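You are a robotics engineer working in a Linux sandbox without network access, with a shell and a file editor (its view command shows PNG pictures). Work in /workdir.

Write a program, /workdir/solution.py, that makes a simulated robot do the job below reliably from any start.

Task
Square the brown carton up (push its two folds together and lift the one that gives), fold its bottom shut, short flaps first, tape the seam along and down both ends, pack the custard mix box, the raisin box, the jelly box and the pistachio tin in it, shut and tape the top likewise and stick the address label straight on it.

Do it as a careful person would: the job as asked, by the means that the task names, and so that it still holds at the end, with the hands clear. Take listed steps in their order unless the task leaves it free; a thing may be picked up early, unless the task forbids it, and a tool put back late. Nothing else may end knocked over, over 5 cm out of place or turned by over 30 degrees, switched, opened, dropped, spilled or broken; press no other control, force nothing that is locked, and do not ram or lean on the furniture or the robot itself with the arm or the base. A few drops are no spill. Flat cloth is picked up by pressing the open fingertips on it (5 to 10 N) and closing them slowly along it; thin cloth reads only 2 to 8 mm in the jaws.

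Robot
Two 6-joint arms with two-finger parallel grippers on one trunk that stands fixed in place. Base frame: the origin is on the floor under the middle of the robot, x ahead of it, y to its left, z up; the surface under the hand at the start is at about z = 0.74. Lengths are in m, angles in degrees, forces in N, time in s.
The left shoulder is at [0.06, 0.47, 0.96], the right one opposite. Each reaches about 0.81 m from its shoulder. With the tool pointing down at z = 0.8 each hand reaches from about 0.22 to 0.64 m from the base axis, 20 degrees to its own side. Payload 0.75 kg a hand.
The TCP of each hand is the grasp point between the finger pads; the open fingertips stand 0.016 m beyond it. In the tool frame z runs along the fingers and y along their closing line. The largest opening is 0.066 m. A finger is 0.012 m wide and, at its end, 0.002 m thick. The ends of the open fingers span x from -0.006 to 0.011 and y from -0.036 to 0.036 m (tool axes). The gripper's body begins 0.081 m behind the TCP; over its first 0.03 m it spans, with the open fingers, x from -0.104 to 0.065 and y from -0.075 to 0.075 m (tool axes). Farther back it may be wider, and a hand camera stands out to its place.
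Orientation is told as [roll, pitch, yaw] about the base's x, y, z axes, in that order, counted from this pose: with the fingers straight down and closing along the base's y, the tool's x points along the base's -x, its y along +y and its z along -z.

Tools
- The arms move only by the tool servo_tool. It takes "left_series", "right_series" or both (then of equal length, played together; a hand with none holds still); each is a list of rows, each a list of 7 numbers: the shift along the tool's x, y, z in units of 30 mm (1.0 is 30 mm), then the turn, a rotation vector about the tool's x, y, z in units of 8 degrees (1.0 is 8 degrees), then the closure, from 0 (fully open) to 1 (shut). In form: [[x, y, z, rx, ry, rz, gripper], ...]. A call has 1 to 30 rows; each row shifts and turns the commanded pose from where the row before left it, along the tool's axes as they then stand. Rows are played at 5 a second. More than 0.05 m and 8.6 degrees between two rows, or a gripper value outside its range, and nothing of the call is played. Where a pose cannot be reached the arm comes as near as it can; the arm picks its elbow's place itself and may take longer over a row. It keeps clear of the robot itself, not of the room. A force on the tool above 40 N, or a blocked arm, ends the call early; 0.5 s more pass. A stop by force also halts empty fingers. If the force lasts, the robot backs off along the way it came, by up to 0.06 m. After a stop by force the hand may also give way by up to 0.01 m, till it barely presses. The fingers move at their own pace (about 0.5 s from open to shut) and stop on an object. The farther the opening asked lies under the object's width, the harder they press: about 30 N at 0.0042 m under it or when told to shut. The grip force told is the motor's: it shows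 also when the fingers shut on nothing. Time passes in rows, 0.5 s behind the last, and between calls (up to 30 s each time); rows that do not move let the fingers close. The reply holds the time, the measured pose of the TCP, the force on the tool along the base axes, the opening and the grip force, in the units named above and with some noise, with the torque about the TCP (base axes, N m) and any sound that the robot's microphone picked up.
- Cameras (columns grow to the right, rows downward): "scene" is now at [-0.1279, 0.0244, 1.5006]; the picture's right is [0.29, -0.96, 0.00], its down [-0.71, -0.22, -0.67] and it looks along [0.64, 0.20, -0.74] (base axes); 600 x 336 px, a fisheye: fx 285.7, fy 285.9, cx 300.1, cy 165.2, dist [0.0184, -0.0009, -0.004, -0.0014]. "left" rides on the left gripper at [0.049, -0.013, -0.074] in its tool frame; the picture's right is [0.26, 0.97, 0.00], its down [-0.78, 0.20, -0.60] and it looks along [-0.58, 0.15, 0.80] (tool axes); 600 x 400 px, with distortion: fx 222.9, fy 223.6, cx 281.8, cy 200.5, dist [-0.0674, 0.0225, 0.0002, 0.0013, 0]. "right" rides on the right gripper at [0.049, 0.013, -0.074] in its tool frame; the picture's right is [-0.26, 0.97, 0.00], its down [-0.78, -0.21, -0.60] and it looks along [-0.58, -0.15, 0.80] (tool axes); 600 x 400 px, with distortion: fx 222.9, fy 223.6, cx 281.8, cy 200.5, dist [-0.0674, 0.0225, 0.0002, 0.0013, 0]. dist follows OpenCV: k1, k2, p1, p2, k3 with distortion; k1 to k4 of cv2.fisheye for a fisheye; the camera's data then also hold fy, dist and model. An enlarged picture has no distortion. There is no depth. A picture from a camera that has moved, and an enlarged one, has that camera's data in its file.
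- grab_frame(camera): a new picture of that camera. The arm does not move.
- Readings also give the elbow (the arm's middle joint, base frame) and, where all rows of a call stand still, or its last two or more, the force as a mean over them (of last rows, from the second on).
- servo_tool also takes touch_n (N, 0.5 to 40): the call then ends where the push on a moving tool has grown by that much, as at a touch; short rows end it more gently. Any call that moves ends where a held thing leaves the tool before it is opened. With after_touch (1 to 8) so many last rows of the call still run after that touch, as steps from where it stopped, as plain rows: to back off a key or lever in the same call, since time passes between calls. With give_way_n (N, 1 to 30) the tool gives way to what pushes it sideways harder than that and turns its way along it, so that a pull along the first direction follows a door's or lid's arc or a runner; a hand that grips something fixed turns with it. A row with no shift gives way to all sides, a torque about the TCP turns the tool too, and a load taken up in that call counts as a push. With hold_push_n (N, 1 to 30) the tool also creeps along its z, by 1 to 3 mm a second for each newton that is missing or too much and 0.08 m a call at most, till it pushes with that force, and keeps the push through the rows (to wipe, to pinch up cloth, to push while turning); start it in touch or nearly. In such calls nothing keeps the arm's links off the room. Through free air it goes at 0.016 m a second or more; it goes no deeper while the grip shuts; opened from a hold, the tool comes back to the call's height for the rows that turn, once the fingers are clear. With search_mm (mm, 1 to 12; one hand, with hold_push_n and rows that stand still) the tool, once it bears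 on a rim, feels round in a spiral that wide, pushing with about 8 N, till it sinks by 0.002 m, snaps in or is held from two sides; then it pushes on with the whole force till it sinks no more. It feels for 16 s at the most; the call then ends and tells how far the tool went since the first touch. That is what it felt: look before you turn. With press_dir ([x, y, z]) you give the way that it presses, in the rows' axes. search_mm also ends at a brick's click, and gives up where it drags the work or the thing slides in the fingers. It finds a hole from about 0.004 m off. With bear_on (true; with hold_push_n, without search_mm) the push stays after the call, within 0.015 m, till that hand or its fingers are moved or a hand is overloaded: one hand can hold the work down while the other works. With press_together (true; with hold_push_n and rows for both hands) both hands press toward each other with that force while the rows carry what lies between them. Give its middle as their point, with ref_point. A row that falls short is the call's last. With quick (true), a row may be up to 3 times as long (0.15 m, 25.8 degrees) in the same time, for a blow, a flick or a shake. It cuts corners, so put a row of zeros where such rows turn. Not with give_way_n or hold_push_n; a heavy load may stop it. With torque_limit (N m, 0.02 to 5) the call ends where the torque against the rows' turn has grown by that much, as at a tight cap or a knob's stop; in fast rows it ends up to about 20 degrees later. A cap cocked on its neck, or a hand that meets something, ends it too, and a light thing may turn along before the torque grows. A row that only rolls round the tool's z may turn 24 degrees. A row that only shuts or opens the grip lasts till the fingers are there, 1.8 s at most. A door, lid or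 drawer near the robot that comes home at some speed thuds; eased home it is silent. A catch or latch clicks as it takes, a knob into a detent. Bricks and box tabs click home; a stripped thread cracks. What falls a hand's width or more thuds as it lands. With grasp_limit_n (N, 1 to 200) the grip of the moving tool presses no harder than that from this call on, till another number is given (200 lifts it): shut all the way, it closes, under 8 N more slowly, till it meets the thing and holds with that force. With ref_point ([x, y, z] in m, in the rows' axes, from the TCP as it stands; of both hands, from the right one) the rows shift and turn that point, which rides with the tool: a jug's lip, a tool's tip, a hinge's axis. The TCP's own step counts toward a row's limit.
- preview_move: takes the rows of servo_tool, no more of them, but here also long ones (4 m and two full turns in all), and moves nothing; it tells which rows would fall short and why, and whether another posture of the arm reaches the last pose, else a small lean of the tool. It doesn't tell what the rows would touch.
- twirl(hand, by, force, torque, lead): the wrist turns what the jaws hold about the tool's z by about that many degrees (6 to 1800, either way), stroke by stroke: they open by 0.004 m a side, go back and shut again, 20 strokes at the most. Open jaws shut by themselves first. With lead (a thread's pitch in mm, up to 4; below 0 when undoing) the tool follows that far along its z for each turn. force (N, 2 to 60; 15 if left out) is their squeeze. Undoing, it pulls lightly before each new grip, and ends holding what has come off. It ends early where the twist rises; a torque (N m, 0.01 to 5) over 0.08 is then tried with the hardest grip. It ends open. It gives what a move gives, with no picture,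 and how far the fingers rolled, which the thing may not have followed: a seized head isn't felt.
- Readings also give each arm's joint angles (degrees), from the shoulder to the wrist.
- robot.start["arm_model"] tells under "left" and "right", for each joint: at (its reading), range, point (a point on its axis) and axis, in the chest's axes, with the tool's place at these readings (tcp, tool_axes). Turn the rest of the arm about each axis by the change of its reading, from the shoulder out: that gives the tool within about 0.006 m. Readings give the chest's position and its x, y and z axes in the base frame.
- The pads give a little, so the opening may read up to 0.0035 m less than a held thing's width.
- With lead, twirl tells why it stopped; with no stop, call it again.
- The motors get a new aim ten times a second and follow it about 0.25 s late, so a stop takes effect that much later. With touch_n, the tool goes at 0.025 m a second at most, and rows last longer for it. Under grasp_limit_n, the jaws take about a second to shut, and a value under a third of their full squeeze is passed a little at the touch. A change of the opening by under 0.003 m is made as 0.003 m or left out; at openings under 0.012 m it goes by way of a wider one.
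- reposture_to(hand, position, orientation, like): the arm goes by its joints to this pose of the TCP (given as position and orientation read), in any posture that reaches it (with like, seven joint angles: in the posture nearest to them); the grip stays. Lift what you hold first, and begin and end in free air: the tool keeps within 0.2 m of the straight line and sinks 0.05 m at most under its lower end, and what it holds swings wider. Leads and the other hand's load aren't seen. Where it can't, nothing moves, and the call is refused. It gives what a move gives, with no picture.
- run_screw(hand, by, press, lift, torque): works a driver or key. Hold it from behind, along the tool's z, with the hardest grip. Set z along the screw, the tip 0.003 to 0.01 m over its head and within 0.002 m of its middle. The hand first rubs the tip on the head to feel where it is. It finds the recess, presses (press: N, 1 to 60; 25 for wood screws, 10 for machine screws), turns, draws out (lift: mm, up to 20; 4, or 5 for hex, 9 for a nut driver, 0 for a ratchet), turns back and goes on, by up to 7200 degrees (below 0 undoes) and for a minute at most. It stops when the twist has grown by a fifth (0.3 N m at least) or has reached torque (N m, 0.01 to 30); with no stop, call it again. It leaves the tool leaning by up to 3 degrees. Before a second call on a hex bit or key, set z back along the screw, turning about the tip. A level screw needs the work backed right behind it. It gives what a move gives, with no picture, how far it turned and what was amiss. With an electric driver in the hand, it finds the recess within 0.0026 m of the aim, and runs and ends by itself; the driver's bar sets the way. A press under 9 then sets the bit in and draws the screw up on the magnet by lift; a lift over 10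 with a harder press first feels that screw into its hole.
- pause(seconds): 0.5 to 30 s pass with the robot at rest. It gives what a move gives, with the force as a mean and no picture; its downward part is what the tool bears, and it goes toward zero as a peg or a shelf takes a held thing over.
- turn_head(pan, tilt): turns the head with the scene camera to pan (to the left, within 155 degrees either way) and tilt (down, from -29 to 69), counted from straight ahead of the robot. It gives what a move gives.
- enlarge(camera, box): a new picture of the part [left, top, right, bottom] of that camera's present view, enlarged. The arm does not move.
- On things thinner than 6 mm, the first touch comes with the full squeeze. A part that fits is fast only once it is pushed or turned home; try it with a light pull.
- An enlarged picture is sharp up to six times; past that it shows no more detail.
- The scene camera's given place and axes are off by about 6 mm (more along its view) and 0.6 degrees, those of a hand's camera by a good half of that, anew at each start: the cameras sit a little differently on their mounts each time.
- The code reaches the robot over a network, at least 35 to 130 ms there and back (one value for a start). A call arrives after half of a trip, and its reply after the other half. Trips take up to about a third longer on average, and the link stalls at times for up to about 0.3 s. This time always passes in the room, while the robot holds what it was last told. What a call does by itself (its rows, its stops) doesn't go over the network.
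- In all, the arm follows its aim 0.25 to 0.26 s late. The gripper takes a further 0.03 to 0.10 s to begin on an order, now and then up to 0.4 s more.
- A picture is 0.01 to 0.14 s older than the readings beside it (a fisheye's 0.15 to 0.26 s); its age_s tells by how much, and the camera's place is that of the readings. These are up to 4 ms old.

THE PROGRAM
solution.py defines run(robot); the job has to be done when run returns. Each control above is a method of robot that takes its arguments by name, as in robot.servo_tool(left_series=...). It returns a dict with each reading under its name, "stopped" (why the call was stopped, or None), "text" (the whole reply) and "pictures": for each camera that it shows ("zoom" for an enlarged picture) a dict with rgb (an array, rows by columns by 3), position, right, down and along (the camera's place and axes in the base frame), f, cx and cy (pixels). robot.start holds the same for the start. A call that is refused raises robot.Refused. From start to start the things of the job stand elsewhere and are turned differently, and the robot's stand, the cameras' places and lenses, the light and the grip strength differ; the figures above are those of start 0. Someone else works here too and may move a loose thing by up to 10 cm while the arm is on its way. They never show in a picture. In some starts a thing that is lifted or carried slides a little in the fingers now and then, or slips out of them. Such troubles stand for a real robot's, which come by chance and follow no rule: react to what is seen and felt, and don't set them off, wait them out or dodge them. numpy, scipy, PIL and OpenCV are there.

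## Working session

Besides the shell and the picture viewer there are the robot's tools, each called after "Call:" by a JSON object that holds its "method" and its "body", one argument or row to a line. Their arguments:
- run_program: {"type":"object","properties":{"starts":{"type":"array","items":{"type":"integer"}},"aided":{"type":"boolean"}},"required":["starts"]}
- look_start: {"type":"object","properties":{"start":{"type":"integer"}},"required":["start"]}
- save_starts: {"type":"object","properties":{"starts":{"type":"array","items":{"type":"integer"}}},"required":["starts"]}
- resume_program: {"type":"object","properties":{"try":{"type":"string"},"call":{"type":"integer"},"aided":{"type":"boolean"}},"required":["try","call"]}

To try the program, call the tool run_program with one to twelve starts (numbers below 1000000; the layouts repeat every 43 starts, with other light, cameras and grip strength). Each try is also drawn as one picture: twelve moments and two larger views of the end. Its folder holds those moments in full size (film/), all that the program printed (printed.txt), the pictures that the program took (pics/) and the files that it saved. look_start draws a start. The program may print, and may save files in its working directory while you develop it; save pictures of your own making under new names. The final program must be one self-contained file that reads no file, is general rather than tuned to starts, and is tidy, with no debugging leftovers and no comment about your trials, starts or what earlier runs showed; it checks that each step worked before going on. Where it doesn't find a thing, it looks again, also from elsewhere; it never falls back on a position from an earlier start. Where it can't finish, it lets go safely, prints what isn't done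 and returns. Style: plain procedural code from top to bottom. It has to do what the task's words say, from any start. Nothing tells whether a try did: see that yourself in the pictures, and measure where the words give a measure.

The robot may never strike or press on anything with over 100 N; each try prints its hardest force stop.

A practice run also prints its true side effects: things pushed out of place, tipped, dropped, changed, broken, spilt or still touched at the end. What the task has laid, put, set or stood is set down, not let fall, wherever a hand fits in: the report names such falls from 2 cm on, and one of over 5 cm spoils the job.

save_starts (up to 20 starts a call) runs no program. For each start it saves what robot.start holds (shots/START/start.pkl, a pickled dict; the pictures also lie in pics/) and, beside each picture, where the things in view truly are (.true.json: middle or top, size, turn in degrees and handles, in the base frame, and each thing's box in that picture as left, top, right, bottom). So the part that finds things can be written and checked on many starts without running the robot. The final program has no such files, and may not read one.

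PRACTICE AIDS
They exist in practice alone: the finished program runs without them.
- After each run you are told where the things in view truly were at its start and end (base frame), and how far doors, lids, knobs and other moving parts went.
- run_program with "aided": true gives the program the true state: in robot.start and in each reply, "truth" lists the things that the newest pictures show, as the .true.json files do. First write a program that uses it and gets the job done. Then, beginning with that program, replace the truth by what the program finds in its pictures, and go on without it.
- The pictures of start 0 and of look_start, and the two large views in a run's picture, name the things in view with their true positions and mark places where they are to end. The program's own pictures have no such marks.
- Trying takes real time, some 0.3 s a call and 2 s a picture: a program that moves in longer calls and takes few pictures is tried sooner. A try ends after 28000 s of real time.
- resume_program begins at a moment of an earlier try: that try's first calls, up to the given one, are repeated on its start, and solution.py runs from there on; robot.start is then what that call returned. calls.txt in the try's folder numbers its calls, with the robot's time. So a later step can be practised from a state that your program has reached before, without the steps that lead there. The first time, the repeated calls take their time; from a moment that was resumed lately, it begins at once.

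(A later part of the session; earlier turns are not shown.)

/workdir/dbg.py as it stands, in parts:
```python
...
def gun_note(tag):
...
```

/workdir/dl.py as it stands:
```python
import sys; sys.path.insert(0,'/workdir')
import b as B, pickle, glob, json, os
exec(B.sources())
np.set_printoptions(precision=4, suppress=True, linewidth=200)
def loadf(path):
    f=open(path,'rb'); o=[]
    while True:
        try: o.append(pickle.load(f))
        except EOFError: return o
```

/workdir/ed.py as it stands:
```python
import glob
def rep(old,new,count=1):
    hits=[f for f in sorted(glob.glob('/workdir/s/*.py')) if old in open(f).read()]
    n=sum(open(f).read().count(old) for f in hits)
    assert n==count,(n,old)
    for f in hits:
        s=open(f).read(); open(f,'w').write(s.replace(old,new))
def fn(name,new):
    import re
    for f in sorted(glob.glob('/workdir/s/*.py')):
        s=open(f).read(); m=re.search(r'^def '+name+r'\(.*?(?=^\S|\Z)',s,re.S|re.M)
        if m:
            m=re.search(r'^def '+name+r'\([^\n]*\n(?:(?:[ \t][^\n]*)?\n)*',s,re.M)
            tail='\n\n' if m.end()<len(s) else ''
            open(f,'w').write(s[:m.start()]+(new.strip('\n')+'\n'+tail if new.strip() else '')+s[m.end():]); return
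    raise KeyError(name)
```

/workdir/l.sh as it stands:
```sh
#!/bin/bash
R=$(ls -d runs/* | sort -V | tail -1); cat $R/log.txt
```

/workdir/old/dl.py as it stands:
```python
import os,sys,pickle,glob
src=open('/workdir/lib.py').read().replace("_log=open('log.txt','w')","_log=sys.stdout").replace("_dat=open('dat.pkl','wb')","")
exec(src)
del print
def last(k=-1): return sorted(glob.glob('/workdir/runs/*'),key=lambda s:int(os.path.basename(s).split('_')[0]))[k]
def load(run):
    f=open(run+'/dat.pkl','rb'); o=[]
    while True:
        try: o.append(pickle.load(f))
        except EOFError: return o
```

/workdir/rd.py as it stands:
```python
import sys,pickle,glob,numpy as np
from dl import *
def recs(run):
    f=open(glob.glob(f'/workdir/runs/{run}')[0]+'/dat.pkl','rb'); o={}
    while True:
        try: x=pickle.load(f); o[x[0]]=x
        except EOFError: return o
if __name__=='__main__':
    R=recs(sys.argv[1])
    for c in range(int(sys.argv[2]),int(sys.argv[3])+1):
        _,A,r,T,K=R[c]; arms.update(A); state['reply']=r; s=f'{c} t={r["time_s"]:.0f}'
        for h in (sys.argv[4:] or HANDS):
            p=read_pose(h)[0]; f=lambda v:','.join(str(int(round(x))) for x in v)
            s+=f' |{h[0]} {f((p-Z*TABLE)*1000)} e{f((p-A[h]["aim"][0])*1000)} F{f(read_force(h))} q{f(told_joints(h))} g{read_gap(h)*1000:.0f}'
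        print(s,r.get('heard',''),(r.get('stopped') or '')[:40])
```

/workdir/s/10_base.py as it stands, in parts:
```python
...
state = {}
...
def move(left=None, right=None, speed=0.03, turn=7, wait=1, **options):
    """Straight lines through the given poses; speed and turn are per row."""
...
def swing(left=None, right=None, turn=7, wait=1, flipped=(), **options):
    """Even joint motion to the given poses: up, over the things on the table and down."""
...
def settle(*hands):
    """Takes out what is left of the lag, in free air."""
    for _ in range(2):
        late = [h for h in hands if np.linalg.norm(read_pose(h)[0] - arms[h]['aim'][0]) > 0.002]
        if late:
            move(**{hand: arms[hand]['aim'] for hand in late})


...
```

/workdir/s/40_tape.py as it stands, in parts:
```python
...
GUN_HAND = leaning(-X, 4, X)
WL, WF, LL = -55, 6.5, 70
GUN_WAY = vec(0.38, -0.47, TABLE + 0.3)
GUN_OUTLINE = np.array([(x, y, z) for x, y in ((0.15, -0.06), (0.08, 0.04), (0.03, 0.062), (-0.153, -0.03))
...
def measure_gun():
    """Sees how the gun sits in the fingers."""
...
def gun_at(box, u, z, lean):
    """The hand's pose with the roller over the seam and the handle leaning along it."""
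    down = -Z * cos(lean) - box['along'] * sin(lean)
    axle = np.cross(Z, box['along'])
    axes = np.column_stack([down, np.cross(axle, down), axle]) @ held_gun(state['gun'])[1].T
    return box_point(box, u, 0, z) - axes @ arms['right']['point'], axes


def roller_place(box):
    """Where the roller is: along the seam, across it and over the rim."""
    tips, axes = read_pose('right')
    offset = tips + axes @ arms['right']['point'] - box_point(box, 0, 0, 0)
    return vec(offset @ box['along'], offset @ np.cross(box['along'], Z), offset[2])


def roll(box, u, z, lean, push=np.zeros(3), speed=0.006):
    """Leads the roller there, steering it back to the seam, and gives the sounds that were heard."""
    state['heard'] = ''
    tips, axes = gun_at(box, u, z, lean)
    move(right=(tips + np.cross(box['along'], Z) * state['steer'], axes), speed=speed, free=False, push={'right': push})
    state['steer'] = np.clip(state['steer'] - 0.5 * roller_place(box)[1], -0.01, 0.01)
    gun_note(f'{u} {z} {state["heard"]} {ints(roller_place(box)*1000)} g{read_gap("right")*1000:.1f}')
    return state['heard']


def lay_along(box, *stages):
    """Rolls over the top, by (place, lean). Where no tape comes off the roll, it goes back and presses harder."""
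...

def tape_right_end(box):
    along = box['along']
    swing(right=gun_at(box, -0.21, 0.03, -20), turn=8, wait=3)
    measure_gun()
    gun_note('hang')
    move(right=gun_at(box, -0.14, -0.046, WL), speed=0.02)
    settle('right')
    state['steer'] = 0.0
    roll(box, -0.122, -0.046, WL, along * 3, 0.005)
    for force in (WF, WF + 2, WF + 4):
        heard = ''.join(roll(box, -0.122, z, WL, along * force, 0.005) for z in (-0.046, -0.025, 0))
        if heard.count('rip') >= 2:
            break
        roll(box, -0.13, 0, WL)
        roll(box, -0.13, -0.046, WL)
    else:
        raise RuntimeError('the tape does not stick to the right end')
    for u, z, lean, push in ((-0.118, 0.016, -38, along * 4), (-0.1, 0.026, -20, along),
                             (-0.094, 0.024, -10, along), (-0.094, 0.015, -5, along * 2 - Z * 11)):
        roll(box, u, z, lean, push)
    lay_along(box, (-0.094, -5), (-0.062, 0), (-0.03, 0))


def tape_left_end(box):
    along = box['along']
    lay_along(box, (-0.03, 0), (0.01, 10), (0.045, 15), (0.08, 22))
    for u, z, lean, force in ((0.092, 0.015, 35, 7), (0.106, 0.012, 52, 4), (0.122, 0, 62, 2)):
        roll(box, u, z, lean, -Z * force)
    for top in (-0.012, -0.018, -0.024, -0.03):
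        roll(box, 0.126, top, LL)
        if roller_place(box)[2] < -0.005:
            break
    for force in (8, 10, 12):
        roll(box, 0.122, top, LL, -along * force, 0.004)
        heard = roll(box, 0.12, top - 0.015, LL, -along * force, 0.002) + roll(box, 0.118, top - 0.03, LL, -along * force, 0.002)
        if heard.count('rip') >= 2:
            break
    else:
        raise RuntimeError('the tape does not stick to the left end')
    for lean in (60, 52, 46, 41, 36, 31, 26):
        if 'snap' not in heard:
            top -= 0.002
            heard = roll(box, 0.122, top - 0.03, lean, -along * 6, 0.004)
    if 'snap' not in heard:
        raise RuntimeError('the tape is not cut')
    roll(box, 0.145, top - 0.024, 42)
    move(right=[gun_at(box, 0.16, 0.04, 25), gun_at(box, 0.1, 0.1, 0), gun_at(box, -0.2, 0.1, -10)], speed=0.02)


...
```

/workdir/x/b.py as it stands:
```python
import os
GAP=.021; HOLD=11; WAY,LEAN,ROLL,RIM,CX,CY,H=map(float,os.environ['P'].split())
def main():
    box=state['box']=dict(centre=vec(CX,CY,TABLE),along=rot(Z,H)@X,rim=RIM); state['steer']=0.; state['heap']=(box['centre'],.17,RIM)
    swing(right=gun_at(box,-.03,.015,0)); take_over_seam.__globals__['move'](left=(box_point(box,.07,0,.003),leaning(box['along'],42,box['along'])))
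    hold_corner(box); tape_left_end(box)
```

```bash
cd /workdir; python3 rd.py 087_start6 15 20 right | cut -c1-150; cp $(ls runs/087_start6/pics/*zoom.png | tail -1) v/m.png; sed -n '/gun 0.0218 27.4/,/TROUBLE/p' runs/082_start8/log.txt | cut -c1-110 | sed 's/L[0-9,-]* //' | head -22
```

```text
15 t=393 |r 298,-47,309 e5,-3,11 F0,9,-2 q81,14,86,-52,75,52 g22  
16 t=394 |r 303,-58,315 e3,-2,14 F-2,9,-1 q79,10,90,-50,70,54 g22  
17 t=397 |r 262,4,299 e-2,2,12 F0,-7,-6 q87,28,71,-56,87,50 g22  
18 t=404 |r 521,-415,459 e257,-418,173 F-4,1,-8 q-7,1,71,32,77,-30 g22 snap 
19 t=405 |r 531,-431,459 e-1,-7,7 F-4,2,-8 q-9,4,67,34,79,-31 g22  
20 t=405 |r 531,-431,459 e-1,-7,7 F-4,2,-8 q-9,4,67,34,79,-31 g22  
[165] gun 0.0218 27.4 |r 516,-504,163 e-2,-2,-2 F2,0,-6
[170] seen 14 scene 568,46866 [0.1 0.  0.  0. ] 0.54 113
[170] seen 15 right 568,46866 [0.1 0.  0.  0. ] 0.54 113
[170] hang true=-210,-1,32 dR=-1,0,0 c=382,-213
[173] -0.122 -0.046  -122,0,-46 true=-121,-1,-51 dR=0,0,1 c=382,-213
[174] -0.122 -0.046 rip -121,0,-46 true=-121,-3,-52 dR=-1,0,2 c=382,-213
[175] -0.122 -0.025 rip -118,-3,-26 true=-121,-8,-34 dR=-2,-1,3 c=382,-213
[176] -0.122 0  -118,-1,-1 true=-121,-2,-9 dR=0,0,3 c=382,-213
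[177] -0.118 0.016  -101,4,21 true=-102,2,15 dR=0,0,2 c=382,-213
[178] -0.1 0.026  -97,-1,28 true=-100,-4,22 dR=-2,0,2 c=382,-213
[179] -0.094 0.024  -91,0,27 true=-92,-5,22 dR=-2,0,1 c=382,-213
[180] -0.094 0.015 snap, rip -90,-3,16 true=-88,-7,14 dR=-1,0,0 c=382,-213
[181] -0.062 0.015 rip -63,-3,16 true=-57,-5,14 dR=1,0,-1 c=382,-213
[182] -0.03 0.015 rip -31,-2,16 true=-26,-3,14 dR=2,0,-1 c=382,-213
[187] 0.01 0.015 rip, rip 4,4,17 true=1,-7,15 dR=-2,-2,1 c=382,-213
[188] 0.045 0.015 rip 46,1,12 true=34,-7,15 dR=0,-1,4 c=382,-213
[189] 0.08 0.015 rip, rip, rip 86,1,7 true=73,-6,14 dR=1,-1,5 c=382,-213
[190] 0.106 0.012 rip 114,3,5 true=101,-7,14 dR=-1,-1,5 c=382,-213
[191] 0.124 -0.004  132,2,-9 true=135,-10,-13 dR=-1,-2,-1 c=382,-213
[192] 0.126 -0.012  131,3,-12 true=131,-7,-14 dR=-1,-1,0 c=382,-213
[193] 0.122 -0.012 rip 111,1,-10 true=119,-5,-21 dR=-1,0,-5 c=382,-213
[194] 0.122 -0.04 rip 108,1,-33 true=120,-6,-47 dR=-1,0,-6 c=382,-213
```

View /workdir/v/m.png

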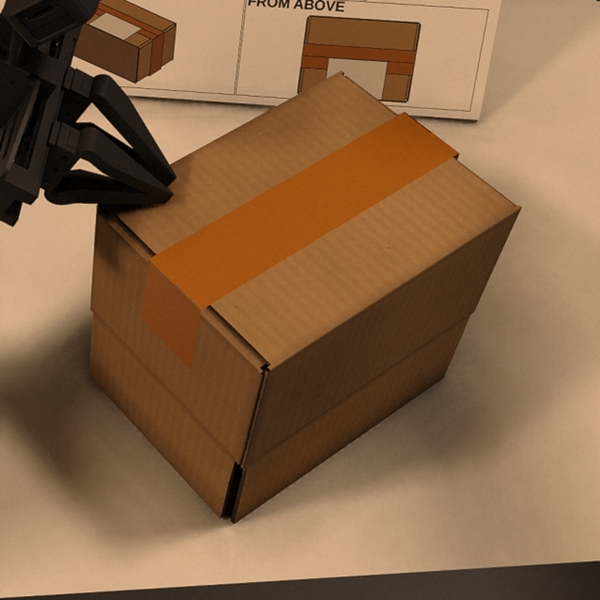

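```bash
cd /workdir; python3 - <<'E'
from ed import *
fn('tape_right_end','''
def dab(box, end, z, lean, force):
    """Presses the roller anew on an end wall, which sticks the tape better than rolling does."""
    roll(box, 0.124 * end, z, lean)
    return roll(box, 0.122 * end, z, lean, -box['along'] * end * force, 0.004)


def lay_on_end(box, end, heights, lean):
    """Rolls over an end wall from height to height, again and harder while too little tape comes off the roll."""
    heard = ''
    for force in (8, 10, 12):
        for z in heights:
            if z != heights[0]:
                heard += roll(box, 0.122 * end, z, lean, -box['along'] * end * 6)
            heard += dab(box, end, z, lean, force)
        if heard.count('rip') >= 2:
            return heard
    raise RuntimeError('the tape does not stick to the end of the carton')


def tape_right_end(box):
    along = box['along']
    swing(right=gun_at(box, -0.21, 0.03, -20), turn=8, wait=3)
    measure_gun()
    gun_note('hang')
    move(right=gun_at(box, -0.14, -0.044, -55), speed=0.02)
    settle('right')
    state['steer'] = 0.0
    lay_on_end(box, -1, (-0.044, -0.022, 0), -55)
    for u, z, lean, push in ((-0.118, 0.016, -38, along * 4), (-0.1, 0.026, -20, along),
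                             (-0.096, 0.024, -10, along), (-0.096, 0.015, -5, along * 2 - Z * 11)):
        roll(box, u, z, lean, push)
    lay_along(box, (-0.096, -5), (-0.062, 0), (-0.03, 0))
''')
fn('tape_left_end','''
def tape_left_end(box):
    along = box['along']
    lay_along(box, (-0.03, 0), (0.01, 10), (0.045, 15), (0.08, 22))
    for u, z, lean, force in ((0.092, 0.015, 35, 7), (0.106, 0.012, 52, 4), (0.122, 0, 62, 2)):
        roll(box, u, z, lean, -Z * force)
    for top in (-0.008, -0.014, -0.02, -0.026):
        roll(box, 0.126, top, 69)
        if roller_place(box)[2] < -0.005:
            break
    heard = lay_on_end(box, 1, (top, top - 0.017, top - 0.034), 69)
    for lean, force in ((56, 6), (46, 6), (41, 7), (36, 8), (31, 9), (36, 11), (26, 11)):
        if 'snap' not in heard:
            heard = (dab(box, 1, top - 0.04, lean, force) if force > 7 else
                     roll(box, 0.122, top - 0.038, lean, -along * force, 0.004))
    if 'snap' not in heard:
        raise RuntimeError('the tape is not cut')
    roll(box, 0.145, top - 0.034, 42)
    move(right=[gun_at(box, 0.16, 0.04, 25), gun_at(box, 0.1, 0.1, 0), gun_at(box, -0.2, 0.1, -10)], speed=0.02)
''')
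rep('WL, WF, LL = -55, 6.5, 70\n','')
rep('''    state['heard'] = ''
    tips, axes = gun_at''','''    state['heard'] = ''
    tips, axes = gun_at''')
E
python3 rd.py 082_start14 183 185 right;  ./b.py k,g 082_start14 184
```

```text
183 t=358 |r 376,-513,164 e-5,-7,-1 F1,0,-7 q-7,-2,121,-3,59,137 g22  
184 t=360 |r 378,-476,301 e-2,-6,1 F1,0,-8 q-1,-9,102,-3,85,138 g22  
185 t=366 |r 554,-455,364 e0,2,-6 F-6,1,-6 q-13,14,72,35,80,-43 g22  
resume 082_start14 184
```

Call:
{"method": "resume_program", "body": {
  "try": "082_start14",
  "call": 184,
  "aided": true
}}

```text
start 14: the program ran to its end; ended at 484 s after 62 calls; force stops 0; side effects: none; picture: runs/088_start14/film.png
truly, at the start (base frame, m): custard mix box middle [0.311, 0.326, 0.771], turned -169.0 degrees; brown carton inside top [0.351, -0.057, 0.818], turned 7.0 degrees; raisin box middle [0.321, 0.217, 0.765], turned -169.0 degrees; jelly box middle [0.44, 0.234, 0.764], turned -85.0 degrees; pistachio tin middle [0.434, 0.344, 0.771], turned -172.0 degrees; address label middle [0.619, 0.224, 0.815], turned -114.0 degrees; brown carton left wall middle [0.315, -0.014, 0.748], turned to 2.0 degrees (shut 90.0, open 0.0); brown carton left bottom flap middle [0.326, -0.101, 0.748], turned to 0.0 degrees (shut 90.0, open 0.0); brown carton front bottom flap middle [0.356, -0.101, 0.742], turned to 0.0 degrees (shut 90.0, open 0.0); brown carton left top flap middle [0.305, 0.073, 0.748], turned to 0.0 degrees (shut 90.0, open 0.0); brown carton front top flap middle [0.334, 0.08, 0.742], turned to 0.0 degrees (shut 90.0, open 0.0); goods board middle [0.374, 0.275, 0.745], turned -172.0 degrees; brown carton back wall middle [0.494, 0.007, 0.751], turned to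 178.0 degrees (shut 90.0, open 0.0); brown carton back bottom flap middle [0.505, -0.083, 0.751], turned to 0.0 degrees (shut 90.0, open 0.0); brown carton back top flap middle [0.483, 0.098, 0.751], turned to 0.0 degrees (shut 90.0, open 0.0); label feeder middle [0.643, 0.213, 0.777], turned -114.0 degrees
truly, at the end (base frame, m): brown carton middle [0.32, -0.259, 0.869], turned -58.0 degrees; custard mix box middle [0.311, 0.326, 0.771], turned -169.0 degrees; brown carton inside top [0.385, -0.218, 0.916], turned -58.0 degrees; raisin box middle [0.321, 0.217, 0.765], turned -169.0 degrees; jelly box middle [0.44, 0.234, 0.764], turned -85.0 degrees; pistachio tin middle [0.434, 0.344, 0.771], turned -172.0 degrees; address label middle [0.619, 0.224, 0.815], turned -114.0 degrees; red tape gun middle [0.418, -0.463, 0.769], turned 32.0 degrees; goods board middle [0.374, 0.275, 0.745], turned -172.0 degrees; brown carton right wall middle [0.441, -0.307, 0.869], turned to 91.2 degrees (shut 90.0, open 0.0); brown carton right bottom flap middle [0.42, -0.275, 0.918], turned to 90.0 degrees (shut 90.0, open 0.0); brown carton front bottom flap middle [0.352, -0.239, 0.922], turned to 90.2 degrees (shut 90.0, open 0.0); brown carton right top flap middle [0.441, -0.307, 0.782], turned to -0.1 degrees (shut 90.0, open 0.0)
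truly, parts that move: brown carton left wall turns from 90 (shut) to 0 (open) degrees: 2 at the start, 2 to 135 on the way, 91.2 at the end; brown carton left bottom flap turns from 90 (shut) to 0 (open) degrees: 0 at the start, 0 to 93.9 on the way, 90 at the end; brown carton front bottom flap turns from 90 (shut) to 0 (open) degrees: 0 at the start, -4.9 to 90.3 on the way, 90.2 at the end; brown carton left top flap turns from 90 (shut) to 0 (open) degrees: 0 at the start, 0 to 0 on the way, 0 at the end; brown carton front top flap turns from 90 (shut) to 0 (open) degrees: 0 at the start, -2.9 to 1.8 on the way, -0.6 at the end; brown carton back wall turns from 90 (shut) to 0 (open) degrees: 178 at the start, 45 to 178 on the way, 88.8 at the end; brown carton back bottom flap turns from 90 (shut) to 0 (open) degrees: 0 at the start, -10.1 to 90.3 on the way, 90.3 at the end; brown carton back top flap turns from 90 (shut) to 0 (open) degrees: 0 at the start, -0.4 to 3.8 on the way, 1.5 at the end
```

```bash
cd /workdir; ./l.sh | cut -c1-170
```

```text
[4] seen 1 scene 387,46245 [-0.4  0.   0.   0. ] 0.53 101
[4] seen 2 right 387,46245 [-0.4  0.   0.   0. ] 0.53 101
[4] hang true=-206,-2,23 dR=0,0,0 c=381,-215
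[8] -0.124 -0.044  -124,0,-44 g22.0 true=-123,-3,-48 dR=-1,0,0 c=381,-215
[9] -0.122 -0.044 rip -119,-1,-41 g22.3 true=-121,-4,-54 dR=-1,0,2 c=381,-215
[10] -0.122 -0.022  -114,-3,-19 g22.9 true=-121,-6,-41 dR=-1,0,6 c=381,-215
[11] -0.124 -0.022  -120,0,-18 g22.9 true=-127,-3,-41 dR=-1,0,6 c=381,-215
[12] -0.122 -0.022  -113,0,-19 g22.9 true=-122,-3,-43 dR=-1,0,6 c=381,-215
[13] -0.122 0 rip -113,-2,3 g23.2 true=-121,-4,-21 dR=0,0,6 c=381,-215
[14] -0.124 0  -121,0,4 g23.2 true=-130,-2,-21 dR=0,0,6 c=381,-215
[15] -0.122 0  -113,0,2 g23.2 true=-121,-3,-22 dR=-1,0,6 c=381,-215
[16] -0.118 0.016 rip, rip -102,1,27 g23.2 true=-115,-4,8 dR=-1,-1,6 c=381,-215
[17] -0.1 0.026  -93,2,35 g22.0 true=-97,-7,27 dR=-4,-1,1 c=381,-215
[18] -0.096 0.024  -88,0,34 g22.0 true=-94,0,27 dR=2,0,2 c=381,-215
[19] -0.096 0.015 rip -85,-6,18 g21.7 true=-86,-7,14 dR=0,0,0 c=381,-215
[20] -0.062 0.015 rip -57,-5,18 g21.7 true=-57,-9,15 dR=-3,0,0 c=381,-215
[21] -0.03 0.015 rip -26,-4,17 g21.7 true=-25,-9,15 dR=0,-1,-1 c=381,-215
[26] 0.01 0.015 rip, rip 10,2,17 g21.7 true=10,0,14 dR=0,0,0 c=381,-216
[27] 0.045 0.015 rip 48,1,17 g21.7 true=49,-2,15 dR=0,0,0 c=381,-216
[28] 0.08 0.015 rip, rip 86,0,16 g21.7 true=85,-4,15 dR=0,0,1 c=381,-216
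[29] 0.092 0.015 rip 102,2,15 g21.7 true=100,-4,15 dR=-1,-1,1 c=381,-216
[30] 0.106 0.012  123,3,4 g21.7 true=122,-4,5 dR=-1,-1,1 c=381,-216
[31] 0.122 0  134,3,-5 g21.7 true=132,-5,-3 dR=-1,-1,1 c=381,-216
[32] 0.126 -0.008  134,4,-7 g21.7 true=134,-3,-7 dR=0,-1,0 c=381,-216
[33] 0.124 -0.008  130,1,-9 g21.7 true=130,-6,-9 dR=-1,-1,0 c=381,-216
[34] 0.122 -0.008 rip 117,1,-7 g22.3 true=121,-7,-13 dR=-1,-1,-2 c=381,-216
[35] 0.122 -0.025  116,1,-19 g22.3 true=121,-7,-26 dR=-1,-1,-3 c=381,-216
[36] 0.124 -0.025  131,-1,-23 g22.3 true=137,-8,-32 dR=-1,-1,-3 c=381,-216
[37] 0.122 -0.025 rip 113,2,-24 g22.6 true=122,-1,-36 dR=-1,0,-4 c=382,-217
[38] 0.122 -0.042  113,1,-36 g22.6 true=121,-3,-47 dR=-1,-1,-4 c=382,-217
[39] 0.124 -0.042  130,-3,-40 g22.6 true=140,-7,-52 dR=-1,0,-5 c=382,-216
[40] 0.122 -0.042 rip 111,2,-39 g22.6 true=122,-3,-52 dR=-2,0,-5 c=384,-217
[41] 0.122 -0.046  108,0,-40 g22.6 true=121,-5,-51 dR=-1,0,-5 c=384,-217
[42] 0.122 -0.046  107,-1,-39 g22.6 true=121,-6,-47 dR=-1,0,-4 c=384,-217
[43] 0.122 -0.046 snap 108,-2,-38 g22.6 true=125,-7,-47 dR=-1,0,-5 c=384,-217
[44] 0.145 -0.042  154,0,-35 g22.6 true=170,-4,-44 dR=-1,0,-5 c=384,-217
[57] seen 3 scene 384,-212 [123.3   0.3] 0.74 150
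  tape 0.4 [1.2 1.2 1.2 1.2 1.2 1.2 1.2 1.2 1.2 1.1 1.2 1.2 1.2 1.1]
  tape 0.49 [1. 1. 1. 1. 1.]
  tape 0.48 [1.  0.9 1.  0.9 1. ]
TAPED True
```

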